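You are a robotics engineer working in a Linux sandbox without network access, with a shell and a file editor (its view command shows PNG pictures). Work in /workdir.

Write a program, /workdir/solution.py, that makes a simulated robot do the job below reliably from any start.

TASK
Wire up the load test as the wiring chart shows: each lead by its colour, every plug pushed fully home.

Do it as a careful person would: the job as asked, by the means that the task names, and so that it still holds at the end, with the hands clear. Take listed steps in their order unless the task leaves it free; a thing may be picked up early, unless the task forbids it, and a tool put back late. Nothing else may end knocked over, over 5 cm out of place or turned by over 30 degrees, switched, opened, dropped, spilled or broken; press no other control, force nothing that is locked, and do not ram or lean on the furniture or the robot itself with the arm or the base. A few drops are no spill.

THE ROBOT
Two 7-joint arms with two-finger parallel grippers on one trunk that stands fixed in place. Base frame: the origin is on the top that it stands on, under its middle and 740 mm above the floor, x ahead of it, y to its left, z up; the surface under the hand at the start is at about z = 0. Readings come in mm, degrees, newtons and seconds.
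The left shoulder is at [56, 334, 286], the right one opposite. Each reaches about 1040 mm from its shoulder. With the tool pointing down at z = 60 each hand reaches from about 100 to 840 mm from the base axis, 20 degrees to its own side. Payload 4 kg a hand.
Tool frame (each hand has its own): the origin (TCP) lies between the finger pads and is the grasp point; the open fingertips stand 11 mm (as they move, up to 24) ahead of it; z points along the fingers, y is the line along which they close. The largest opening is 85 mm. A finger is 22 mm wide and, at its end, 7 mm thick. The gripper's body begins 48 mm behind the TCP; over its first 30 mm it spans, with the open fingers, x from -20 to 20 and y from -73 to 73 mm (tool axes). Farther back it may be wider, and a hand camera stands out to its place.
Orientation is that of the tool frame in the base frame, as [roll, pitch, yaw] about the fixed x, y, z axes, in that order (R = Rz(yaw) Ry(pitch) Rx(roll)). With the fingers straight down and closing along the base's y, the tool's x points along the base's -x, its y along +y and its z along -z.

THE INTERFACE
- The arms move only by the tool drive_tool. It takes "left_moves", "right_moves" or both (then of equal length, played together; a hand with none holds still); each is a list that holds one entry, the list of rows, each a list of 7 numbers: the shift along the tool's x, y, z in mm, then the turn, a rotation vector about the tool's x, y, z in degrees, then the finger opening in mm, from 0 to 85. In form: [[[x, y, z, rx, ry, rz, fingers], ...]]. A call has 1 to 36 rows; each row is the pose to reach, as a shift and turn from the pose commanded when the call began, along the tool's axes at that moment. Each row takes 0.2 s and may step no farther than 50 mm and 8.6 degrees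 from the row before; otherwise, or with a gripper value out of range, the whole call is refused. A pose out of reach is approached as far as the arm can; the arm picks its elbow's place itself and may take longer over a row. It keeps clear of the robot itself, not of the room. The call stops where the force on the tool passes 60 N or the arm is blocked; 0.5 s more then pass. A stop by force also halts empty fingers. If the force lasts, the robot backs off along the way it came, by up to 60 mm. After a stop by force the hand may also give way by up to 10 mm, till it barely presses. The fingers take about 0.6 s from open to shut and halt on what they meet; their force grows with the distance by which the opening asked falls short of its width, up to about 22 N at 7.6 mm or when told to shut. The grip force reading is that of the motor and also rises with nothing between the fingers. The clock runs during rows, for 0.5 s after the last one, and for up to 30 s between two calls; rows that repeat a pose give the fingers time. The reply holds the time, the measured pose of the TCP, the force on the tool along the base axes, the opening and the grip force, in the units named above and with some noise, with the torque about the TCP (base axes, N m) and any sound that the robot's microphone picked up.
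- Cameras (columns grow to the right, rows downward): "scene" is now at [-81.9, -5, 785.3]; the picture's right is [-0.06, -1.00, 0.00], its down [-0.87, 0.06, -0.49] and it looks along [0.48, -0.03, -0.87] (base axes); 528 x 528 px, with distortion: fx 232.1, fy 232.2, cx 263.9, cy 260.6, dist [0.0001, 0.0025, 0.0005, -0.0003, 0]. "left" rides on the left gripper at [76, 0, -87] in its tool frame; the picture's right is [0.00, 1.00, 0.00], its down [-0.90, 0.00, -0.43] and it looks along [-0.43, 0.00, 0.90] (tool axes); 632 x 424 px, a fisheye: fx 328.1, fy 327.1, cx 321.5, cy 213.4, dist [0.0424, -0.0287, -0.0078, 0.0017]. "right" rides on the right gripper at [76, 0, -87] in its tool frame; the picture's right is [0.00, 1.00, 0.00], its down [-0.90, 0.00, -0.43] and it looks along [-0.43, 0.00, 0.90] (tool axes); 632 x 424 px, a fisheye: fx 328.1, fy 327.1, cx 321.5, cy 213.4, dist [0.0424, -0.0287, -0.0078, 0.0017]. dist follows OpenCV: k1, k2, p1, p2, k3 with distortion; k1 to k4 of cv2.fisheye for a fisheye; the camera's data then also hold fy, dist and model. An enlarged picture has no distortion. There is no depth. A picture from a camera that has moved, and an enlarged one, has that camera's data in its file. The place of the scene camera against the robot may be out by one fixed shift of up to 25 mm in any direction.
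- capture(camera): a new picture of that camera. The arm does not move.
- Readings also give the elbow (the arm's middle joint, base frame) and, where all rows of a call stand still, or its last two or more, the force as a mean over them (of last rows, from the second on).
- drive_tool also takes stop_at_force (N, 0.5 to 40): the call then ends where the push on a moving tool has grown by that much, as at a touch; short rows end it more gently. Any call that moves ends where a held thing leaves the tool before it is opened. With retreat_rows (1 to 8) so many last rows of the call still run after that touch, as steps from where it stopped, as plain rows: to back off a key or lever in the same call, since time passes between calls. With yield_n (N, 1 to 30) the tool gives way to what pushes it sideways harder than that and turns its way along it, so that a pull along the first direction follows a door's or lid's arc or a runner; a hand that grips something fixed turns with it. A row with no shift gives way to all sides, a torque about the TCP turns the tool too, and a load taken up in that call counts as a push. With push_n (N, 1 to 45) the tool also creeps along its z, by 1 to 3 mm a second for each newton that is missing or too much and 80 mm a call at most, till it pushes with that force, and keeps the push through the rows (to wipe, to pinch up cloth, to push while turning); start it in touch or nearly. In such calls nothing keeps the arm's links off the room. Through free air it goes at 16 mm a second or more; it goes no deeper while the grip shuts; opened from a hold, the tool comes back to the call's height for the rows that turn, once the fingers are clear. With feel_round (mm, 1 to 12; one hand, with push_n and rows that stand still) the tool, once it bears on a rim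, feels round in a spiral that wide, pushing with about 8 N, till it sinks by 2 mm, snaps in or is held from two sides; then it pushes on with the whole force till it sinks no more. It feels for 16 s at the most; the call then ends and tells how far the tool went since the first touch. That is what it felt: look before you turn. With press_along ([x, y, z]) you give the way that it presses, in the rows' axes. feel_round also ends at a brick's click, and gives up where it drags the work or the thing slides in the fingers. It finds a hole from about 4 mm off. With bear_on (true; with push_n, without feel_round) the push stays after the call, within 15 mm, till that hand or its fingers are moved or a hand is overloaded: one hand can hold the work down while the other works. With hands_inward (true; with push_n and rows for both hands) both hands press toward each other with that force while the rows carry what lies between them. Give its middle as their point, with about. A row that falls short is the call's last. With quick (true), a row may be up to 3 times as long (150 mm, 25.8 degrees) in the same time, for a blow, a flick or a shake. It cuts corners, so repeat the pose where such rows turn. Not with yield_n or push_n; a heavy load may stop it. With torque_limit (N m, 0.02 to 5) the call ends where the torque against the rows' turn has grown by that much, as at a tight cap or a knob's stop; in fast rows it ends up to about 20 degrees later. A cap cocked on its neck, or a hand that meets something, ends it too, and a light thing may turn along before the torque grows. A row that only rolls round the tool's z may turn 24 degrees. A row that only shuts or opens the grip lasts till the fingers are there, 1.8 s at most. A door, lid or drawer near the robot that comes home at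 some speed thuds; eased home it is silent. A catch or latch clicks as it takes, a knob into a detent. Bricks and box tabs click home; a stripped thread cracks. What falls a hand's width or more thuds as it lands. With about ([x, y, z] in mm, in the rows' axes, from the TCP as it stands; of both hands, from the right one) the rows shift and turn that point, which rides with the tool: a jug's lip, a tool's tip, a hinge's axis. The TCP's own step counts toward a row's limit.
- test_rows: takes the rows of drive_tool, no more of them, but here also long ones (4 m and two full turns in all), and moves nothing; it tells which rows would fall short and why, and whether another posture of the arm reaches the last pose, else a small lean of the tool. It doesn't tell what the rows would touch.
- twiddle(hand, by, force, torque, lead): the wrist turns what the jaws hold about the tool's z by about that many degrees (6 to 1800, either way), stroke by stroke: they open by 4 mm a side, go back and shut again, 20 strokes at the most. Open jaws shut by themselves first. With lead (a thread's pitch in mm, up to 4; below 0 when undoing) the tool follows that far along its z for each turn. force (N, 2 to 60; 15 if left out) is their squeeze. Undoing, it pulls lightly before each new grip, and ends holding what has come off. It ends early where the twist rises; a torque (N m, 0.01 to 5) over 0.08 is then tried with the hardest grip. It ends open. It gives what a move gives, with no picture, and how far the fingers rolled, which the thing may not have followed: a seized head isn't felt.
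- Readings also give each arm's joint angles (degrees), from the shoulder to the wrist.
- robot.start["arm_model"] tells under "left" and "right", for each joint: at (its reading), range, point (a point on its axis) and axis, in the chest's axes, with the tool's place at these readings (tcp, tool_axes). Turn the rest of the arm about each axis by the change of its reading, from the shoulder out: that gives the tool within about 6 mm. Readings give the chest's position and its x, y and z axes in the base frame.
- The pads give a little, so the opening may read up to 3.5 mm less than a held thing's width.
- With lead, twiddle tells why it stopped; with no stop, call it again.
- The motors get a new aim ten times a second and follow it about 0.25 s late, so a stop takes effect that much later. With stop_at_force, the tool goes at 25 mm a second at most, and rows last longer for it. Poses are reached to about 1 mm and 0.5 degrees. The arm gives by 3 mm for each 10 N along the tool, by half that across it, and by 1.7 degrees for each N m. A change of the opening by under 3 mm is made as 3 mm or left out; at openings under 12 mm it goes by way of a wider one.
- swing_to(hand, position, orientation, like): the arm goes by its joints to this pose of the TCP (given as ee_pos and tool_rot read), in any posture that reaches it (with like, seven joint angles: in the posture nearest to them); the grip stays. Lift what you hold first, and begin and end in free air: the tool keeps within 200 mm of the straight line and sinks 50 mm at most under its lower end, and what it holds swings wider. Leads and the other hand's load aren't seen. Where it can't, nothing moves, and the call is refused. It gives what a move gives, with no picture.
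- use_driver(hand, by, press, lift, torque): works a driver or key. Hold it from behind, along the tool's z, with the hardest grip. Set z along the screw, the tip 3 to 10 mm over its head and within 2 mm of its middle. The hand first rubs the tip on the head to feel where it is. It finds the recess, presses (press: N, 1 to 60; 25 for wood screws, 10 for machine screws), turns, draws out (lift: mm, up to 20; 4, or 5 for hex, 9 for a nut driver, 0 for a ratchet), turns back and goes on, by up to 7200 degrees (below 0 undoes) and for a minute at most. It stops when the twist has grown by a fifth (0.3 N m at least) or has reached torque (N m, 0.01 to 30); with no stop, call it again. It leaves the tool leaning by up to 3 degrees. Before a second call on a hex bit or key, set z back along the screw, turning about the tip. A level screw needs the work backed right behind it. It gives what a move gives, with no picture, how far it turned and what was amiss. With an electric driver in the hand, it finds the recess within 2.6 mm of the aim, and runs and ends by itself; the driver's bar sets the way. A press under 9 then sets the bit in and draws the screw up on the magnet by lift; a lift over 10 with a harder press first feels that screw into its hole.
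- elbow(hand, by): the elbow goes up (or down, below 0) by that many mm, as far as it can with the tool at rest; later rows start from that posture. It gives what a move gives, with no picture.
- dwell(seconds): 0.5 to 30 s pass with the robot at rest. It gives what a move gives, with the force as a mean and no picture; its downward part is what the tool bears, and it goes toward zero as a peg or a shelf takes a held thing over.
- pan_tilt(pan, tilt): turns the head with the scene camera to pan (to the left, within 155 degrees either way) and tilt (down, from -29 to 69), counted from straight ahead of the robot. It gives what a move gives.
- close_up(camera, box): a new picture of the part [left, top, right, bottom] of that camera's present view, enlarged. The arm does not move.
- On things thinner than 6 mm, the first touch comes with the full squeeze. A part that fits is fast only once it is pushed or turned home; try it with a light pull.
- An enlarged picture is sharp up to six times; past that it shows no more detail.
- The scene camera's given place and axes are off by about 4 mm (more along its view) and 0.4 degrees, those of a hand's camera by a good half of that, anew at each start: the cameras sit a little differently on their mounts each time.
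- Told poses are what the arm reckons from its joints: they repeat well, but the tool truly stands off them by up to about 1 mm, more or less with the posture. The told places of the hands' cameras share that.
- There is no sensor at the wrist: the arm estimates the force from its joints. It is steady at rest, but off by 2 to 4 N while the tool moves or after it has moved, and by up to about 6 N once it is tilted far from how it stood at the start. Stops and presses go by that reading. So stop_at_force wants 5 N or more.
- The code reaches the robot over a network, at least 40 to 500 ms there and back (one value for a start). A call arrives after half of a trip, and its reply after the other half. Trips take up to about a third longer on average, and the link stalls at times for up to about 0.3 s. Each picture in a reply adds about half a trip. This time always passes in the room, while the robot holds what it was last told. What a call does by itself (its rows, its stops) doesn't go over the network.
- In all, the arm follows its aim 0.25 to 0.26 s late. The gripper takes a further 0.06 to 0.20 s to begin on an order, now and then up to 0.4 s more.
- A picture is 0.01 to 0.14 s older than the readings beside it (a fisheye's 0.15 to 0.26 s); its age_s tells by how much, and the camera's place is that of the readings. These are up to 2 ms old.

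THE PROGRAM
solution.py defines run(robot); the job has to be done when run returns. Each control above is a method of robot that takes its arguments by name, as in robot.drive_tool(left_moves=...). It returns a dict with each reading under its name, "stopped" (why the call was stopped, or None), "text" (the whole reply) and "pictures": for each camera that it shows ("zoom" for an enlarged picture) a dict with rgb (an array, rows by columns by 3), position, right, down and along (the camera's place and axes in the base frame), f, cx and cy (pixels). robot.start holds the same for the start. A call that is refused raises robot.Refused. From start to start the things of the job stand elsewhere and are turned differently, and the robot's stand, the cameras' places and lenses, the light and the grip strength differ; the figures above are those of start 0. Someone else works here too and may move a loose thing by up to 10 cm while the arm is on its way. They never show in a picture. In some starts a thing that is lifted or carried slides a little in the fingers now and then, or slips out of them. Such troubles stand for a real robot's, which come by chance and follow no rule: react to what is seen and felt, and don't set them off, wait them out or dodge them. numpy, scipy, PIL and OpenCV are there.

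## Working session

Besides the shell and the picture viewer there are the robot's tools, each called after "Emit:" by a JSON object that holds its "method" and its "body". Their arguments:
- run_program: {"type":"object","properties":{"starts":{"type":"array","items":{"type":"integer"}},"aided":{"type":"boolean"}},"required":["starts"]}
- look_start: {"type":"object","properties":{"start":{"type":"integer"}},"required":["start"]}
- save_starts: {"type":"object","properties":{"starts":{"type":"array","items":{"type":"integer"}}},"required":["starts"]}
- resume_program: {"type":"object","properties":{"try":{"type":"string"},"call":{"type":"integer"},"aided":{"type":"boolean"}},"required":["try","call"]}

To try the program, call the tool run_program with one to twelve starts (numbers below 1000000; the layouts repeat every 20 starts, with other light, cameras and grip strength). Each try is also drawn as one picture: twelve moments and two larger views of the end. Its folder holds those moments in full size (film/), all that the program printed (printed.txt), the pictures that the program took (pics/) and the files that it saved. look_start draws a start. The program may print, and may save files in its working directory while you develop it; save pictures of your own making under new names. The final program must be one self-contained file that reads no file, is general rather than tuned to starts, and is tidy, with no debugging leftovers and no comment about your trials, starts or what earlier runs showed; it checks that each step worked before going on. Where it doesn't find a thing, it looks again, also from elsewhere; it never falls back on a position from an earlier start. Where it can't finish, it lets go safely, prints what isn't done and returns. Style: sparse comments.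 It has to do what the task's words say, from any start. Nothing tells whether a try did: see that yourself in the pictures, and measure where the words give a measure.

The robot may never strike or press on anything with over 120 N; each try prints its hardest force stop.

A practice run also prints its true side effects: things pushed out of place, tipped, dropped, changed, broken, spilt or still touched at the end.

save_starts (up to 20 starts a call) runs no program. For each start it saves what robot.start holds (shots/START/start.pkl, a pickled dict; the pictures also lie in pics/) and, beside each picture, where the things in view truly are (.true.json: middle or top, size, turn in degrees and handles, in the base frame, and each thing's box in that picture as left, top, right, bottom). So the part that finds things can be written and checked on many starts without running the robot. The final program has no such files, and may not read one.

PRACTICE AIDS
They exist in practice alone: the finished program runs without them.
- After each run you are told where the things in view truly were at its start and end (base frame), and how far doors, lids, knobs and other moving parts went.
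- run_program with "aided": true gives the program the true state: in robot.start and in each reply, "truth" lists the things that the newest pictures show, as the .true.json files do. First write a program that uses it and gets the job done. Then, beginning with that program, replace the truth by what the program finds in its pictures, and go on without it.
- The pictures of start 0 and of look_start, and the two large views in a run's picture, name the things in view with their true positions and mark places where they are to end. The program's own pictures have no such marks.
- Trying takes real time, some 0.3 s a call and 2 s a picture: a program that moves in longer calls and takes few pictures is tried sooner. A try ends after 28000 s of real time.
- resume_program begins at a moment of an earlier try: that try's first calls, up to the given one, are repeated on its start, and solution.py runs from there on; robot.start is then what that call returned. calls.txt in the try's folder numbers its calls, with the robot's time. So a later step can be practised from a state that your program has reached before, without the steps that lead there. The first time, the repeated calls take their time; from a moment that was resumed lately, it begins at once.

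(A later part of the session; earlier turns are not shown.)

```bash
cd /workdir && sed -n 330,760p dev/sol.py
```

```text
# ---------------------------------------------------------------- arms
# A pose is (x, y, z, heading, tilt, roll). At zero angles the fingers point down, the camera is on the near side.

DOWN = np.diag([-1., 1, -1])
FINGERTIP = 24.0
SHOULDER, UPPER_ARM, FOREARM, HAND = np.array([60., 330, 285]), 420.8, 314.4, 309.6
ELBOW_OUT = 460  # a wall may stand beside the bench
# Both arms' columns, the parked arm's upper arm and the head's mast, as seen by the left arm.
TRUNK = (((60, 330, 0), (60, 330, 285), 50), ((60, -330, 0), (60, -330, 285), 50),
         ((60, -330, 285), (-26, -357, 696), 50), ((0, 0, 0), (-80, 0, 785), 40))


def pose_at(point, heading, tilt, roll=0):
    return np.r_[point, heading, tilt, roll]


def moved(pose, shift):
    return pose + np.r_[shift, 0, 0, 0]


def raised(pose, by):
    """The pose drawn back along the fingers."""
    return moved(pose, by * attitude(*pose[3:])[:, 2])


def above(pose, height):
    return np.r_[pose[:2], max(pose[2], height), pose[3:]]


def between(poses, shift, turn):
    """Poses in even steps along a chain of poses, without the first."""
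    legs = []
    for a, b in zip(poses, poses[1:]):
        count = int(max(np.linalg.norm(b[:3] - a[:3]) / shift, np.linalg.norm(b[3:] - a[3:]) / turn)) + 1
        legs.append(np.linspace(a, b, count + 1)[1:])
    return np.vstack(legs)


def posture(side, poses, swing):
    """Joint angles and elbow places (mirrored to the left arm), with the elbow swung out by so many degrees."""
    def angle(a, b, axis):
        return np.degrees(np.arctan2((np.cross(a, b) * axis).sum(-1), (a * b).sum(-1)))

    poses = np.atleast_2d(poses) * (1, side, 1, side, 1, side)
    axes = attitude(*poses[:, 3:].T)
    fingers, jaws = -axes[:, :, 2], axes[:, :, 1]
    span = poses[:, :3] - HAND * fingers - SHOULDER
    length, line = np.linalg.norm(span, axis=1, keepdims=True), unit(span)
    up = unit(Z - line * line[:, 2:])
    ahead = (UPPER_ARM ** 2 - FOREARM ** 2 + length ** 2) / (2 * length)
    out = np.cos(np.radians(swing)) * up + np.sin(np.radians(swing)) * np.cross(up, line)
    elbow = ahead * line + np.sqrt(np.maximum(UPPER_ARM ** 2 - ahead ** 2, 1)) * out
    upper, fore = unit(elbow), unit(span - elbow)
    second, fourth, sixth = unit(np.cross(Z, upper)), unit(np.cross(upper, fore)), unit(np.cross(fore, fingers))
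    joints = np.stack([-np.degrees(np.arctan2(upper[:, 1], upper[:, 0])), angle(Z, upper, second),
                       angle(second, fourth, upper), angle(upper, fore, fourth), angle(fourth, sixth, fore),
                       angle(fore, fingers, sixth), wrap(angle(sixth, jaws, fingers) + 180)], -1)
    return joints, elbow + SHOULDER


def distance_to(points, a, b):
    a, b = np.array(a, float), np.array(b, float)
    along = np.clip((points - a) @ (b - a) / ((b - a) @ (b - a)), 0, 1)
    return np.linalg.norm(points - a - along[..., None] * (b - a), axis=-1)


def ease(side, poses):
    """What there is to spare, in degrees or mm, before a joint's limit or the robot's own body."""
    poses, spare = np.atleast_2d(poses), []
    for swing in (0, 15):
        joints, elbow = posture(side, poses, swing)
        spare += [142 - joints[:, 3], joints[:, 3] - 32, 114 - joints[:, 5], joints[:, 5] - 12,
                  166 - abs(joints[:, 6]), ELBOW_OUT - elbow[:, 1]]
    for offset, radius in (((-76, 0, 87), 42), ((0, 0, 80), 70), ((0, 0, 200), 65), ((0, 0, HAND), 72)):
        points = (poses[:, :3] + attitude(*poses[:, 3:].T) @ offset) * (1, side, 1)
        spare += [distance_to(points, a, b) - radius - girth for a, b, girth in TRUNK]
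    return np.min(spare)


def finger_offset(view, pose, gap, reach):
    """How far a hand's camera sits from its told place, from the edges of the open fingers against a pale ground."""
    axes, scan, normals, offsets = attitude(*pose[3:]), np.arange(-9, reach, .1), [], []
    for side in (-1, 1):
        for edge, along, inward, half in (((11, side * gap / 2, 10), Z, side * Y, 1),
                                          ((-11, side * (gap / 2 + 3.5), -7.3), Y, Z, 8)):
            edge, along, inward = pose[:3] + axes @ edge, axes @ along, axes @ inward
            light = view.sample(grid(edge, along, np.linspace(-half, half, 17), inward, scan)).mean(-1)
            light = grey_closing(np.percentile(light, 15, axis=0), 35, mode="nearest")
            pale, dark = light[:10].mean(), light.min()
            if pale < 1.5 * dark + 5:
                return np.full(3, np.nan)
            seen = edge + inward * scan[np.argmax(light < .7 * pale + .3 * dark)]
            normals.append(unit(np.cross(seen - view.position, along)))
            offsets.append(normals[-1] @ (edge - view.position))
    return np.linalg.lstsq(np.array(normals), offsets, rcond=None)[0] @ axes


class Arm:
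    def __init__(self, cell, name):
        self.cell, self.name = cell, name
        self.side = 1 if name == "left" else -1
        self.heading, self.opening, self.parked = 0., 30., False
        self.picture = cell.state["pictures"][name]
        here, view = self.pose(), View(self.picture)
        self.lens_at = (view.position - here[:3]) @ attitude(*here[3:])
        self.lens_axes = view.axes @ attitude(*here[3:])
        self.lens_offset = np.zeros(3)

    def reading(self, name):
        return np.array(self.cell.state[f"{self.name}_{name}"], float)

    def pose(self):
        axes = Rotation.from_euler("xyz", self.reading("tool_rot"), degrees=True).as_matrix() @ DOWN
        pitch, roll, heading = Rotation.from_matrix(axes).as_euler("yxz", degrees=True)
        return pose_at(self.reading("ee_pos"), self.heading + wrap(heading - self.heading), -pitch, roll)

    def holding(self):
        return 9.5 < self.reading("finger_gap") < 17.5

    def on_edge(self):
        """Whether the fingers have a plug by two of its edges."""
        return 16.1 < self.reading("finger_gap") < 17.3

    def drive(self, rows, **options):
        self.parked = False
        rows = [[float(v) for v in row] for row in rows]
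        return self.cell.call("drive_tool", **{f"{self.name}_moves": [rows]}, **options)

    def glide(self, *targets, step=35, **options):
        """Straight lines through the targets. True if the hand got there."""
        path = between([self.pose(), *targets], step, 6.5)
        path = np.vstack([path, path[-1:]])
        for part in np.array_split(path, len(path) // 30 + 1):
            here = self.pose()
            axes = attitude(*here[3:]) @ DOWN
            turns = Rotation.from_matrix(axes.T @ attitude(*part[:, 3:].T) @ DOWN).as_rotvec(degrees=True)
            rows = np.c_[(part[:, :3] - here[:3]) @ axes, turns, np.full(len(part), self.opening)]
            reply = self.drive(rows, **options)
            nearest = min(part[::-1], key=lambda pose: np.linalg.norm(pose[:3] - self.reading("ee_pos")))
            self.heading = nearest[3]
            if reply["stopped"] or np.linalg.norm(part[-1, :3] - self.reading("ee_pos")) > 10:
                return False
        return True

    def press(self, shift, force):
        """Moves by shift or till that force is met. The arm is springy, so what strain is left is taken back."""
        aim = moved(self.pose(), shift)
        self.glide(aim, step=max(2, np.linalg.norm(shift) / 26), stop_at_force=force)
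        if not self.cell.state["stopped"] and np.linalg.norm((aim - self.pose())[:3]) > 2:
            self.glide(2 * self.pose() - aim, step=10)

    def bear(self, way, force, turns=((0, 0, 0),) * 5, about=None, **options):
        """Keeps pushing along way while the hand makes these turns about a point."""
        here = self.pose()
        axes = attitude(*here[3:]) @ DOWN
        if about is not None:
            options["about"] = ((about - here[:3]) @ axes).tolist()
        rows = [(0, 0, 0, *(turn @ axes), self.opening) for turn in turns]
        self.drive(rows, push_n=force, press_along=(way @ axes).tolist(), **options)

    def fingers(self, *openings):
        self.opening = openings[-1]
        self.drive([[0] * 6 + [opening] for opening in openings for _ in range(2)])

    def swing(self, pose):
        joints = posture(self.side, pose, 5)[0][0]
        if abs(joints[0]) > 100:
            joints[:3] = wrap(joints[0] + 180), -joints[1], wrap(joints[2] + 180)
        angles = Rotation.from_matrix(attitude(*pose[3:]) @ DOWN).as_euler("xyz", degrees=True)
        try:
            self.cell.call("swing_to", hand=self.name, position=pose[:3].tolist(), orientation=angles.tolist(),
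                           like=joints.tolist())
        except self.cell.robot.Refused:
            note("swing refused")  #dbg
            return False
        self.heading, self.parked = pose[3], False
        return np.linalg.norm(self.pose()[:3] - pose[:3]) < 10

    def reach(self, pose):
        """Swings to a pose in free air, if need be by way of the middle of the bench."""
        return self.swing(pose) or self.swing(np.r_[300, pose[1] / 3, 330, pose[3:]]) and self.glide(pose)

    def let_go(self):
        self.fingers(24)
        self.park()

    def park(self):
        if self.parked:
            return
        here = self.pose()
        if here[2] < 190:
            lifted = raised(here, 50)
            across = self.side * here[1] < -150  # straight up from there, the elbow would meet the other arm
            self.glide(lifted, np.r_[270, -140 * self.side, 230, here[3:]] if across else above(lifted, 200))
        rest = pose_at((420, 395 * self.side, 492), 25 * self.side, 30)
        self.parked = self.swing(rest)
        if not self.parked:
            self.glide(np.r_[290, 0, 330, self.pose()[3:]])
            self.parked = self.swing(rest) or self.glide(rest)

    def look(self, points):
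        here = self.pose()
        axes = attitude(*here[3:])
        right, down, along = self.lens_axes @ axes.T
        lens = dict(self.picture, position=here[:3] + axes @ self.lens_at, right=right, down=down, along=along)
        return self.cell.close_up(self.name, View(lens, axes @ self.lens_offset), points, axes @ self.lens_offset)

    def calibrate(self):
        """Measures how the camera sits on its mount, by the hand's own fingers."""
        self.fingers(85, 85)
        for turn in ((0, 0, 0), (20, -25, 0), (-30, -15, 0)):
            if any(turn):
                self.glide(self.pose() + np.r_[0, 0, 0, turn])
            here = self.pose()
            axes, gap = attitude(*here[3:]), self.reading("finger_gap")
            view = self.look(here[:3] + box(np.zeros(3), 14, 52, 16) @ axes.T)
            offset = finger_offset(view, here, gap, 20)
            view.position += axes @ np.nan_to_num(offset)
            rest = finger_offset(view, here, gap, 9)
            note("lens", self.name, offset, rest)  #dbg
            if np.linalg.norm(offset) < 13 and np.linalg.norm(rest) < .8:
                self.lens_offset = offset + rest
                break
        self.fingers(30)


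def box(middle, *half):
    return middle + np.array(list(product((-1, 1), repeat=3))) * half


# ---------------------------------------------------------------- choosing a grip

class Grip(namedtuple("Grip", "skew tilt back clear")):
    """How the hand stands to a plug: turned, tilted, set back, and how high its tips stay."""

    @property
    def opening(self):
        return 23 + .35 * abs(self.skew)

    @property
    def cost(self):
        return 1.5 * (self.skew / 35) ** 2 + (self.tilt - 11) / 25 + .8 * (self.clear > 3) + .5 * (self.back > 5)

    def pose(self, plug):
        heading = plug.heading + self.skew
        axes = attitude(heading, self.tilt)
        tip = plug.at - self.back * flat(heading) + axes[:, 2] * (self.clear + 11 * axes[2, 0] - SIDE) / axes[2, 2]
        return pose_at(tip + FINGERTIP * axes[:, 2], heading, self.tilt)

    def points(self):
        """Points on the hand's outside, and on the area that its tips sweep, in the axes of a plug at the origin."""
        half, levels = self.opening / 2, np.arange(0, 131, 10.)
        steps = (0, 12, 50, 72, 100, 130)
        deep = np.interp(levels, steps, (11, 11, 16, 20, 20, 40))
        wide = np.interp(levels, steps, (half + 7, half + 15, half + 38, 60 + half / 4, 64 + half / 4, 45))
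        shell = [(i * d, j * w, z) for z, d, w in zip(levels, deep, wide) for i in (-1, 0, 1) for j in (-1, 1)]
        shell += product((-98, -76, -54), (-24, 0, 24), (95,))
        across = np.linspace(7.5, half + 8, 6)
        tips = list(product(np.linspace(-11, 11, 9), np.r_[across, -across], (0,)))
        way = np.vstack([np.array(shell) + lift * Z for lift in (0, 30, 70)])
        pose = self.pose(Plug(None, SIDE * Z, 0, 0))
        return [pose[:3] + (points - FINGERTIP * Z) @ attitude(*pose[3:]).T for points in (way, np.array(tips))]


GRIPS = [Grip(*g) for g in product(range(-40, 41, 10), (11, 17, 24), (2.5, 6), (.5, 4.2))]
SHELLS, TIPS = (np.array(points) for points in zip(*(grip.points() for grip in GRIPS)))
PINCH = Grip(0, 0, 0, 0)  # only for moving a lead about


class Ground:
    """How high things stand on the table: those not to be touched, and the leads."""

    def __init__(self, table, cell, plugs):
        self.table, self.fixed = table, {cell.chart[socket] for socket in cell.done}
        x, y = table.places[..., 0], table.places[..., 1]
        hard = np.where((np.hypot(x, y) < 55) | (x < 75) & (abs(y) < 30), 125., 0)
        hard[(np.hypot(x, y) < 28) | (np.hypot(x - SHOULDER[0], abs(y) - SHOULDER[1]) < 50)] = 300
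        for each in UNITS:
            hard = np.where(cell.footprint(each, table.places), np.maximum(hard, each.height), hard)
        soft = np.zeros(x.shape, np.float32)
        for colour, image in table.maps.items():
            points = table.places[image > .5]
            height = np.full(len(points), 3.8)
            for socket in cell.plugged(colour):
                away = np.linalg.norm(points - cell.sockets[socket], axis=1)
                height = np.maximum(height, 42 * ramp(away, 150, 50))
            points += (cell.eye.position - points) * ((height - SIDE) / cell.eye.position[2])[:, None]
            cells = np.clip(np.rint(points[:, :2] - table.low).astype(int), 0, np.array(x.shape) - 1)
            np.maximum.at(soft, tuple(cells.T), height)
        for plug in plugs:
            soft[distance_to(table.places, *(plug.at + np.outer((BODY, TIP), flat(plug.heading)))) < 2.5] = 8
        for socket in cell.done:
            hard[np.linalg.norm(table.places - cell.sockets[socket] * (1, 1, 0) + 18 * X, axis=-1) < 19] += 44
        self.soft, self.bulky = soft, table.bulky()
        self.hard = [cv2.dilate(np.float32(hard), disc(margin)) for margin in (3, 9)]
        self.room = cv2.distanceTransform(np.uint8((soft == 0) & (hard == 0)), cv2.DIST_L2, 3)

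    def hindrance(self, plug, shells, tips):
        """For each way of setting the hand about this plug, how much else it would meet."""
        under = self.table.under
        local = (self.table.places - plug.at) @ attitude(plug.heading)
        own = (abs(local[..., 0] - 2) < 32) & (abs(local[..., 1]) < 8.5)
        soft = np.where(own, 0, np.maximum(self.soft, 13 * self.bulky))
        shells, tips = (plug.at * (1, 1, 0) + points @ attitude(plug.heading).T for points in (shells, tips))
        hit, near = ((under(hard, shells) > shells[..., 2]).any(-1) for hard in self.hard)
        pressed = np.clip(under(soft, tips) - tips[..., 2], 0, 6).sum(-1)
        brushed = (under(soft, shells) > shells[..., 2] + 2).sum(-1)
        covered = self.crossed(plug, COLOURS, -BODY, BODY)
        return np.where(hit, np.inf, near + 6 * covered + np.minimum(pressed / 6, 8) + .3 * brushed)

    def grips(self, plug):
        """The grips that keep clear of the units, as (cost, grip)."""
        return [(grip.cost + cost, grip) for grip, cost in zip(GRIPS, self.hindrance(plug, SHELLS, TIPS)) if cost < 99]

    def pinching(self, point, heading, colour):
        """The hindrance to an upright hand that pinches a lead at this point."""
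        return self.hindrance(Plug(colour, point * (1, 1, 0) + SIDE * Z, heading, 0), *PINCH.points())

    def strip(self, plug, back, front):
        return grid(plug.at, flat(plug.heading), np.arange(back, front), flat(plug.heading + 90), np.arange(-3, 4))

    def crossed(self, plug, colours, back, front):
        """Whether a cord runs across this part of the plug's axis. Its own one counts only ahead of its body."""
        strips = [self.strip(plug, max(back, BODY + 5) if each == plug.colour else back, front) for each in colours]
        return sum((self.table.under(self.table.maps[each], strip) > .5).sum()
                   for each, strip in zip(colours, strips)) > 11

    def headway(self, plug):
        """How far the plug can be slid ahead before its pin would pass under a hanging cord."""
        hanging = self.table.under(self.soft, self.strip(plug, TIP + 5, TIP + 5 + SLIDE)).max(1) > SKIM + SIDE
        return int(np.argmax(np.r_[hanging, True]))

    def fenced(self, a, b, colour):
        """Whether the cord of another lead that is plugged in runs between two places."""
        line = np.linspace(a, b, 200)
        return any(self.table.under(self.table.maps[other], line).max() > .5 for other in self.fixed - {colour})

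    def way_out(self, side, plug, grip, runs):
        """The last of these runs by which the held plug can be slid over the table."""
        shell = np.vstack([grip.points()[0], box((15, 0, 8), 15, 6, 0)])
        shell = plug.at * (1, 1, 0) + shell @ attitude(plug.heading).T

        def free(run):
            shift = run * flat(plug.heading) + SKIM * Z
            return ((self.table.under(self.hard[0], shell + shift) <= shell[:, 2] + SKIM).all()
                    and ease(side, moved(grip.pose(plug), shift)) >= 0)

        return [0, *takewhile(free, runs)][-1]

    def cord(self, colour):
        """Places where this lead's cord lies flat and straight, and its heading at each."""
        image = self.table.maps[colour]
        _, labels, stats, _ = cv2.connectedComponentsWithStats(cv2.dilate(np.uint8(image > .4), disc(5)))
        long = np.hypot(stats[:, 2], stats[:, 3])[labels] > 130
        near_bulk = cv2.dilate(np.uint8(self.bulky), disc(12)) > 0
        points = self.table.places[(image > .6) & long & (self.soft < 5) & ~near_bulk][::7]
        headings = np.arange(0, 180, 10.)
        lines = points[:, None, None] + np.multiply.outer(np.arange(-16, 17, 2), flat(headings))
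        along = self.table.under(image, lines).mean(1)
        straight = along.max(1) > .7
        return points[straight], headings[along.argmax(1)][straight]


# ---------------------------------------------------------------- the job

# A held plug's middle in the hand's axes, the tilt that makes it level, and its turn about the pin.
Hold = namedtuple("Hold", "at tilt spin", defaults=[0])
Plan = namedtuple("Plan", "cost arm plug grip socket roll slides landing")
Step = namedtuple("Step", "cost do")
STAND_OFF, HANG, SLIDE, SKIM = 55, 520, 90, 5
RIM = 12.5  # a plug that stops this far short of home stands on the socket's rim
PATIENCE = 40


def by_mast(points):
    """How far these places are within the zone where the foot of the head's mast leaves a hand no room."""
    return .8 * np.maximum(85 - np.hypot(points[..., 0] - 75, points[..., 1]), 0)


def hold_of(pose, plug):
    return Hold((plug.at - pose[:3]) @ attitude(*pose[3:]), pose[4])


def carrying(hold, middle, heading, roll=0):
    """The hand's pose that puts the held plug's middle there, level."""
    return pose_at(middle - attitude(heading, hold.tilt, roll) @ hold.at, heading, hold.tilt, roll)


def held(pose, hold):
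    return pose[:3] + attitude(*pose[3:]) @ hold.at


def leaning(hold, tilt):
    """The hold with another tilt and the pin's tip in the same place."""
    return Hold(hold.at + TIP * (attitude(0, -hold.tilt) - attitude(0, -tilt))[:, 0], tilt, hold.spin)


def lying_hold(view, pose, hold, colour):
    """Where a gripped plug lies, by its front edge; None if there is none, or another cord is caught with it."""
    axes, level = attitude(*pose[3:]), attitude(0, -hold.tilt)
    along, across, up = (axes @ level).T
    front = held(pose, hold) + (BODY - .4) * along + (SIDE - .4) * up
    ahead, white = np.arange(-20, 20, .25), white_of(view.rgb[:len(view.rgb) // 3])
    rgb = np.maximum(view.sample(grid(front, along, ahead, across, np.r_[-4.5:-2.4:.5, 2.5:4.6:.5])), 0) / white
    table = max(rgb.mean((1, 2)).max(), 1)
    own, log = likeness(rgb, colour, 1.3 * table, .1).mean(1), np.log(rgb + .04)

    def edge(k):
        contrast = np.linalg.norm(log[k + 1:k + 6].mean(0) - log[k - 5:k].mean(0), axis=-1).mean()
        return min(contrast, 1) * own[k - 24:k].mean() * (1 - .7 * own[k:k + 8].mean()) + .05 * contrast

    best = max(range(24, len(ahead) - 8), key=edge)
    top = grid(front + ahead[best] * along, along, np.arange(-28, -2, .5), across, np.arange(-6, 6, .5))
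    sides = np.r_[-18:-7:.5, 7.5:18.1:.5]
    fingers = grid(pose[:3] - 11 * axes[:, 0], axes[:, 2], np.arange(-12, 30, .5), across, sides)
    on_top, on_fingers = (foreign(view.sample(places) / white, colour, TINTS) for places in (top, fingers))
    caught = max(on_top, 2 * on_fingers)
    note("lying", ahead[best], caught, edge(best))  #dbg
    return hold._replace(at=hold.at + ahead[best] * level[:, 0]) if edge(best) > .25 and caught < .08 else None


def carried_hold(view, pose, hold, colour):
    """Where a carried plug sits and how it is pitched, by its outline against the table; or None."""
    axes, level = attitude(*pose[3:]), attitude(0, -hold.tilt)
    rgb = view.rgb / white_of(view.rgb[:len(view.rgb) // 3])
    aside = 18.1 if hold.spin else 15.7
    pads = silhouette(view, [pose[:3] + box((0, y, 0), 11, 10, FINGERTIP) @ axes.T for y in (-aside, aside)]) > 0
    like = likeness(rgb, "black") * ~pads
    if colour == "black":
        evidence = np.float32(np.where(pads, 0, 3 * like - 2))
```

```bash
cd /workdir && sed -n 760,1130p dev/sol.py
```

```text
        evidence = np.float32(np.where(pads, 0, 3 * like - 2))
    else:
        like = np.maximum(like, likeness(rgb, colour))
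        evidence = np.float32(np.where(pads, 1.5 * like - .5, 3 * like - 2))

    def changed(change):
        return Hold(hold.at + level @ (change[0], 0, change[1]), hold.tilt + change[2], hold.spin)

    def place(change):
        return held(pose, changed(change)), axes @ attitude(0, -changed(change).tilt) @ attitude(0, 0, hold.spin)

    starts = [np.array([.63 * k, .78 * k, pitch]) for k in range(-8, 9) for pitch in range(-24, 25, 6)]
    start = max(starts, key=lambda change: evidence[outline(view, *place(change)) > 0].sum())
    change, cover = fit_outline(view, evidence, place, (1.5, 1.5, 3), start, (.8, .8, 6))
    note("hold", change, cover)  #dbg
    return changed(change) if cover > .3 else None


class Cell:
    def __init__(self, robot):
        self.robot, self.state = robot, robot.start
        self.arms = [Arm(self, "left"), Arm(self, "right")]
        self.shift = np.zeros(3)
        self.eye = self.sockets = self.surveyed = self.row = self.tops = self.chart = self.ground = None
        self.done = set()
        self.setbacks, self.tries = [], Counter()
        self.snapped = False

    def call(self, name, **arguments):
        self.state = {**self.state, **getattr(self.robot, name)(**arguments)}
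        self.snapped |= "snap" in self.state["text"]
        return self.state

    def close_up(self, camera, view, points, shift):
        pixels = view.project(points)
        size = np.array(view.rgb.shape[1::-1])
        half = min(np.ptp(pixels, axis=0).max(), size.min() - 2) / 2
        middle = np.clip((pixels.min(0) + pixels.max(0)) / 2, half, size - half)
        reply = self.call("close_up", camera=camera, box=[int(v) for v in np.r_[middle - half, middle + half]])
        return View(reply["pictures"]["zoom"], shift)

    def overview(self):
        for arm in self.arms:
            arm.park()
        return [self.close_up("scene", self.eye, box((215, y, 20), 215, 240, 20), self.shift) for y in (210, -230)]

    def plugged(self, colour):
        return [socket for socket in self.done if self.chart[socket] == colour]

    def wanting(self, colour):
        return [socket for socket, each in enumerate(self.chart) if each == colour and socket not in self.done]

    def partner(self, socket):
        return next(other for other, each in enumerate(self.chart) if each == self.chart[socket] and other != socket)

    def unfinished(self):
        return [colour for colour in COLOURS if self.wanting(colour)]

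    def facing(self, socket):
        """The heading on which a plug goes into this socket."""
        across = self.sockets[socket & ~1] - self.sockets[socket | 1]
        return -np.degrees(np.arctan2(across[0], across[1]))

    def footprint(self, each, points, margin=0):
        local = (points - self.sockets[list(each.sockets)].mean(0)) @ attitude(self.facing(each.sockets[0]))
        return (local[..., 0] > -margin) & (abs(local[..., 1]) < each.width / 2 + margin)

    # ---- getting to know the bench

    def find_sockets(self):
        for tilt, back in ((62, 45), (54, 70), (68, 25)):
            self.call("pan_tilt", pan=0, tilt=tilt)
            self.eye = View(self.call("capture", camera="scene")["pictures"]["scene"], self.shift)
            pairs = find_pairs(self.overview(), np.arange(240, 460, 25.))[:5]
            note("pairs", np.array(pairs)[:, :, :2].reshape(-1, 4))  #dbg
            if len(pairs) == 5:
                self.sockets = np.vstack(sorted(pairs, key=lambda pair: -pair[0, 1]))
                if self.survey(back):
                    return True
        return False

    def survey(self, back):
        """Measures the sockets with the hands' cameras, and from that where the scene camera really is."""
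        seen = {}
        for arm, group in zip(self.arms, (self.sockets[:6], self.sockets[4:])):
            middle = group.mean(0)
            arm.reach(pose_at((middle[0] - back, middle[1], 230), 0, 10))
            view = arm.look(box(middle, 10, np.ptp(group[:, 1]) / 2 + 45, 20))
            arm.park()
            for pair in find_pairs([view], middle[0] + np.arange(-72, 61, 12.)):
                gaps = np.linalg.norm(self.sockets[::2] - pair[0], axis=1)
                if gaps.min() < 50:
                    seen.setdefault(gaps.argmin(), pair)
        if len(seen) < 5:
            return False
        rays = unit(self.sockets - self.eye.position)
        across = np.eye(3) - rays[:, :, None] * rays[:, None]
        self.sockets = np.vstack([seen[k] for k in range(5)])
        eye = np.linalg.lstsq(np.vstack(across), (across @ self.sockets[..., None]).ravel(), rcond=None)[0]
        note("residual", np.linalg.norm(across @ (self.sockets - eye)[..., None], axis=1).max())  #dbg
        if np.linalg.norm(across @ (self.sockets - eye)[..., None], axis=1).max() > 8:
            return False
        self.shift = self.shift + eye - self.eye.position
        self.eye.position = eye
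        self.surveyed, self.row = self.sockets.copy(), np.percentile(self.sockets[:, 0], 80)
        note("sockets", self.shift, len(seen), self.sockets[:, :2].ravel())  #dbg
        return True

    def find_chart(self):
        middle = self.sockets.mean(0) * (1, 1, 0)
        for half in (250, 330, 200):
            view = self.close_up("scene", self.eye, box(middle + (170, 0, 190), 50, half, 110), self.shift)
            self.chart = read_chart(view, middle)
            if self.chart:
                return True
        return False

    def top_views(self):
        """For each unit a point on its top, and a function that gives the view from above about that point."""
        def top(origin, width, turn=0., margin=0):
            rows, columns = (np.arange(-half - margin, half + margin) for half in (48, width // 2 - 3))
            return cv2.blur(view.sample(grid(origin, flat(turn), rows, flat(turn + 90), columns)), (3, 3))

        view = self.close_up("scene", self.eye, box(self.surveyed.mean(0) + (45, 0, 60), 60, 380, 0), self.shift)
        origins = [self.surveyed[list(each.sockets)].mean(0) + (45, 0, each.height - SOCKET_Z) for each in UNITS]
        return [(origin, partial(top, origin, each.width)) for origin, each in zip(origins, UNITS)]

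    def follow_units(self):
        """Finds each unit again by the look of its top, and moves its sockets along."""
        views, margin = self.top_views(), 100
        self.tops = self.tops or [top() for _, top in views]
        for each, known, (origin, top) in zip(UNITS, self.tops, views):
            matches = []
            for turn in sorted(np.arange(-25., 26), key=abs):
                scores = cv2.matchTemplate(top(turn, margin), known, cv2.TM_CCOEFF_NORMED)
                _, score, _, (column, row) = cv2.minMaxLoc(scores)
                matches.append((score, turn, row - margin, column - margin))
                if score > .99 or abs(turn) > 2 + abs(max(matches)[1]) and max(matches)[0] > .9:
                    break
            score, turn, *shift = max(matches)
            if turn or any(shift) or score < .9: note("unit", each.name, score, turn, shift)  #dbg
            if score > .6:
                local = self.surveyed[list(each.sockets)] - origin + (*shift, 0)
                self.sockets[list(each.sockets)] = origin + local @ attitude(turn).T

    def stands_in(self, views, white, socket):
        """Whether a plug of the right colour is seen in this socket."""
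        along, across, _ = attitude(self.facing(socket)).T
        parts = (grid(self.sockets[socket] + SIDE * Z, along, np.arange(-25, -7), across, np.arange(-4, 5)),
                 grid(self.sockets[socket] + 2 * Z, along, np.arange(-36, -28), across, np.arange(-2, 3)))
        like = min(likeness(np.max([view.sample(part) for view in views], 0) / white, self.chart[socket]).mean()
                   for part in parts)
        if (like > .4) != (socket in self.done) or .25 < like < .6: note("check", socket, like)  #dbg
        return like > .4

    def inspect(self, socket):
        """The same, seen from close by and from the side."""
        middle = self.sockets[socket]
        arm = self.arms[int(middle[1] < 0)]
        if not arm.reach(pose_at(middle + (25, -100 * arm.side, 175), 0, 0)):
            return socket in self.done
        view = arm.look(box(middle - 35 * X, 45, 45, 0))
        arm.park()
        note("inspect", socket)  #dbg
        return self.stands_in([view], white_of(view.rgb[:len(view.rgb) // 2]), socket)

    def table_in(self, views, low, high):
        table = Table(views, low, high)
        table.blank(np.any([self.footprint(each, table.places, 3) for each in UNITS], 0))
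        table.blank(np.linalg.norm(table.places, axis=-1) < 55)
        return table

    def loose_plugs(self, table):
        plugs = []
        for colour in self.unfinished():
            ends = [table.views[0].slide(self.sockets[socket] - BODY * X, Z, SIDE) for socket in self.plugged(colour)]
            loose = [plug for plug in table.plugs(colour)[:6] if plug.at[0] < self.row
                     and all(np.linalg.norm(plug.at - end) > 22 for end in ends) and table.on_cord(plug)]
            plugs += loose[:2 - len(ends)]
        note("plugs", [(p.colour[:3], p.at[:2], p.heading, p.score) for p in plugs])  #dbg
        snapshot(table, plugs)  #dbg
        return plugs

    def search(self, known):
        """Plugs that the hands' cameras see from above and the head's camera doesn't."""
        note("search")  #dbg
        plugs = list(known)
        for arm in self.arms:
            for middle in ((215, 100 * arm.side), (215, 330 * arm.side)):
                if arm.swing(pose_at((250, middle[1], 290), 0, 0)):
                    view = arm.look(box(np.r_[middle, 0], 165, 165, 0))
                    for plug in self.loose_plugs(self.table_in([view], np.subtract(middle, 175), np.add(middle, 175))):
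                        if all(np.linalg.norm(plug.at - other.at) > 20 for other in plugs):
                            plugs.append(plug)
            arm.park()
        return plugs

    # ---- planning

    def entry(self, hold, socket, roll, out, lift=0):
        """The pose that has the held plug lined up, its middle so far out from the socket."""
        heading = self.facing(socket)
        return carrying(hold, self.sockets[socket] - out * flat(heading) + lift * Z, heading, roll)

    def showing(self, hold, socket, roll):
        """The pose before the socket in which the hand's camera has only the table behind the held plug."""
        return self.entry(hold._replace(tilt=5), socket, roll, STAND_OFF + 10, -4)

    def roll_for(self, arm, hold, socket):
        """How far the hand has to lean sideways to serve this socket; None if it can't."""
        for roll in (0, 10, -10, 20, -20, 28, -28):
            poses = [self.entry(hold, socket, roll, out) for out in (BODY - 10, STAND_OFF)]
            if ease(arm.side, poses + [self.showing(hold, socket, roll)]) > 3:
                return roll
        return None

    def route(self, plan, grasp, hold):
        """The way up from a grasp, and on to the socket. The plug is first slid out from under any cord across
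        it. With a landing place, the whole lead is lifted clear of the others and its free end set down there."""
        def lean(y):
            return plan.arm.side * np.clip(plan.arm.side * y / 6.5 - 8, -20, 25)

        up = [moved(grasp, SKIM * Z + run * flat(plan.plug.heading)) for run in plan.slides]
        up.append(above(raised([grasp, *up][-1], 45), 90))
        ready = self.showing(hold, plan.socket, plan.roll)
        on = [above(moved(ready, -10 * X), 125), ready]
        if plan.landing is None:
            return up, on
        y = plan.landing[1]
        down = carrying(hold, plan.landing + (75, 0, 400), 0, lean(y) if plan.arm.side * y > 50 else 0)
        return up + [pose_at((260, y / 2, HANG), 0, 26, lean(y / 2))], [down, above((down + ready) / 2, 310)] + on

    def landing(self, ground, socket):
        """A clear place for a lead's free end, with the cord drawn nearly straight from the socket."""
        other = self.partner(socket)
        inward = np.sign(self.sockets[other, 1] - self.sockets[socket, 1])
        angle, reach = np.array(list(product(range(-50, 71, 4), range(280, 391, 10)))).T
        places = self.sockets[socket] * (1, 1, 0) + reach[:, None] * flat(180. - inward * angle)
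        merit = np.minimum(ground.table.under(ground.room, places), 60) - .15 * abs(reach - 370) - .3 * abs(angle - 35)
        merit -= .4 * np.maximum(abs(places[:, 1] - self.sockets[other, 1]) - 280, 0)
        merit -= by_mast(np.linspace(places, self.sockets[socket], 20)).max(0)
        merit[(places[:, 0] < 65) | (abs(places[:, 1]) > 260)] -= 200
        return places[merit.argmax()], merit.max()

    def plan_with(self, ground, arm, plug, grip, socket, roll, landing):
        """The plan for one grip and one sense of turning, with what it costs beyond the grip; or None."""
        cost, slides, ahead = abs(roll) / 30 + max(abs(plug.heading + grip.skew) - 170, 0) / 100, [], 0
        if ground.crossed(plug, ground.fixed, -50, BODY):
            room = ground.way_out(arm.side, plug, grip, range(10, SLIDE + 1, 10))
            ahead = min(room, ground.headway(plug))
            cost, slides = cost + 1 + (SLIDE - room) / 15 + (room - ahead) / 50, [0, ahead]
        if ground.crossed(plug, COLOURS, BODY - 2, TIP + 8 + ahead):
            cost, slides = cost + .5, [0, ahead, ground.way_out(arm.side, plug, grip, range(ahead, ahead - 25, -8))]
        inward = np.sign(self.sockets[socket, 1] - self.sockets[self.partner(socket), 1])
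        if landing is None and not -90 < inward * plug.heading < 270:
            cost += 2.5  # this way round twists the cord
        plan, grasp = Plan(cost, arm, plug, grip, socket, roll, slides, landing), grip.pose(plug)
        up, on = self.route(plan, grasp, hold_of(grasp, plug))
        return plan if ease(arm.side, between([grasp, *up, *on], 60, 15)) > 0 else None

    def workable(self, ground, arm, plug, grips, socket, landing):
        """The cheapest grip with which this arm can take the plug all the way into the socket."""
        tried = set()
        for cost, grip in grips:
            if grip[:2] in tried:
                continue
            tried.add(grip[:2])
            grasp = grip.pose(plug)
            if ease(arm.side, [grasp, above(raised(grasp, 70), 190)]) < 0:
                continue
            roll = self.roll_for(arm, hold_of(grasp, plug), socket)
            if roll is None:
                continue
            senses = (plug._replace(heading=wrap(grasp[3]) + turn - grip.skew) for turn in (0, 360 * arm.side))
            plans = [self.plan_with(ground, arm, each, grip, socket, roll, landing) for each in senses]
            plan = min(filter(None, plans), key=lambda plan: plan.cost, default=None)
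            if plan:
                return plan._replace(cost=plan.cost + cost)
        return None

    def failed_grips(self, plug):
        return [grip for other, grip in self.setbacks
                if other.colour == plug.colour and np.linalg.norm(other.at - plug.at) < 25 and grip is not PINCH]

    def plans_for(self, ground, plug):
        """Ways to take a plug into a socket, with grips that failed on it put last."""
        failed, plans = self.failed_grips(plug), []
        grips = sorted((cost + sum(1.5 + .7 * (abs(grip.skew - f.skew) < 15) + .7 * (grip.tilt == f.tilt)
                                   for f in failed), grip) for cost, grip in ground.grips(plug))
        for arm, socket in product(self.arms, self.wanting(plug.colour)):
            landing = None if self.plugged(plug.colour) else self.landing(ground, socket)[0]
            plans.append(self.workable(ground, arm, plug, grips, socket, landing))
        return [plan for plan in plans if plan]

    def buries(self, colour, plug):
        """How surely this lead, once both its plugs are in, will hang across that plug."""
        ends = self.sockets[[socket for socket, each in enumerate(self.chart) if each == colour]]
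        half, along = (ends[0] - ends[1]) / 2, np.linspace(.02, np.pi - .02, 90)[:, None]
        sag = 230 - .72 * np.linalg.norm(half)
        loop = ends.mean(0) + half * np.cos(along) - X * (35 + sag * np.sin(along) ** .6)
        reach = plug.at + np.outer((-35, 10), flat(plug.heading))
        return ramp(distance_to(loop * (1, 1, 0) + SIDE * Z, *reach).min(), 40, 15)

    def regrets(self, plans):
        """For each lead, how much harder the others become if it goes first and not the best one."""
        colours = self.unfinished()
        risks = [(plan, {colour: self.buries(colour, plan.plug) for colour in colours}) for plan in plans]

        def effort(colour, before):
            return min([6] + [plan.cost + 4 * max((risk[other] for other in before), default=0)
                              for plan, risk in risks if plan.plug.colour == colour])

        totals = {order: sum(effort(colour, order[:k]) for k, colour in enumerate(order))
                  for order in permutations(colours)}
        return {colour: min(total for order, total in totals.items() if order[0] == colour) - min(totals.values())
                for colour in colours}

    def steps_for(self, ground, plugs):
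        """Ways to get on. A lead that is begun goes first, then those near the units, while they are free."""
        plans, steps = [plan for plug in plugs for plan in self.plans_for(ground, plug)], []
        for colour, regret in self.regrets(plans).items():
            own = [plan for plan in plans if plan.plug.colour == colour]
            begun = bool(self.plugged(colour))
            delay = -8 if begun else regret
            note("regret", colour, delay, [p.cost for p in own])  #dbg
            for plan in own:
                urge = 0 if begun else (self.row - plan.plug.at[0]) / 45 - self.landing(ground, plan.socket)[1] / 40
                steps.append(Step(plan.cost + delay + urge, partial(self.connect, plan)))
            if all(plan.cost > 3 for plan in own):
                ends = [plug for plug in plugs if plug.colour == colour]
                for step in filter(None, (find(ground, colour, ends) for find in (self.sweep_for, self.haul_for))):
                    steps.append(Step(step.cost + 2 * self.tries[colour] - 8 * begun, step.do))
        return steps

    def sweep_for(self, ground, colour, plugs):
        """A stroke of the fingertips over the table that draws a plug away from the units by its cord."""
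        points, headings = ground.cord(colour)
        points = points[(abs(headings - 90) < 45) & (abs(self.row - points[:, 0] - 62) < 38)]
        away = [np.linalg.norm(points - plug.at, axis=1) for plug in plugs if plug.at[0] > self.row - 80]
        if not away:
            return None
        merit = -abs(np.min(away, axis=0) - 42 - 15 * self.tries[colour]) - .1 * points[:, 0]
        for point in points[np.argsort(-merit)][:100:2]:
            corner = Hold(np.array([-11, 0, -FINGERTIP]), 30)
            start = carrying(corner, np.array([min(point[0] + 10, self.row - 21.5), point[1], 0]), 0)
            end = moved(start, -85 * X)
            path = between([above(moved(start, -16 * X), 190), start, end, above(end, 190)], 20, 10)
            arm = max(self.arms, key=lambda arm: ease(arm.side, path))
            fingers = path[:, None, :3] + box((0, 0, 5), 0, 24, FINGERTIP + 5) @ attitude(*start[3:]).T
            if ease(arm.side, path) > 0 and (ground.table.under(ground.hard[0], fingers) <= fingers[..., 2] + 1).all():
                return Step(-2, partial(self.sweep, arm, colour, start, end))
        return None

    def stretches(self, ground, colour, plugs):
        """Places to pinch a lead as (cost, length of the end beyond, place, hand's turn to it), best first."""
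        points, headings = ground.cord(colour)
        origin = [*self.sockets[self.plugged(colour)], np.array([self.row - 150, 0, SIDE])][0]
        spots = [(len(self.failed_grips(plug)) / 2 + 2 * ground.crossed(plug, ground.fixed, -50, BODY), 0, plug)
                 for plug in plugs]
        for point, heading in list(zip(points, headings))[::len(points) // 40 + 1]:
            end = min((plug.at - point for plug in plugs), key=np.linalg.norm, default=130 * unit(point - origin))
            off = abs(np.linalg.norm(end) - 48) if plugs else 350 - np.linalg.norm(point - origin)
            snag = bool(plugs) and ground.fenced(point, point + end, colour)
            spot = Plug(colour, point, heading + 180 * (end @ flat(heading) < 0), 0)
            spots.append((off / 50 + 3 * snag, np.linalg.norm(end), spot))
        found = []
        for (cost, length, spot), turn in product(spots, (0, 180)):
            cost += 2 * sum(np.linalg.norm(other.at - spot.at) < 20 for other, grip in self.setbacks if grip is PINCH)
            found.append((cost + ground.pinching(spot.at, spot.heading + turn, colour), length, spot, turn))
        return sorted((each for each in found if each[0] < 9), key=lambda each: each[0])
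```

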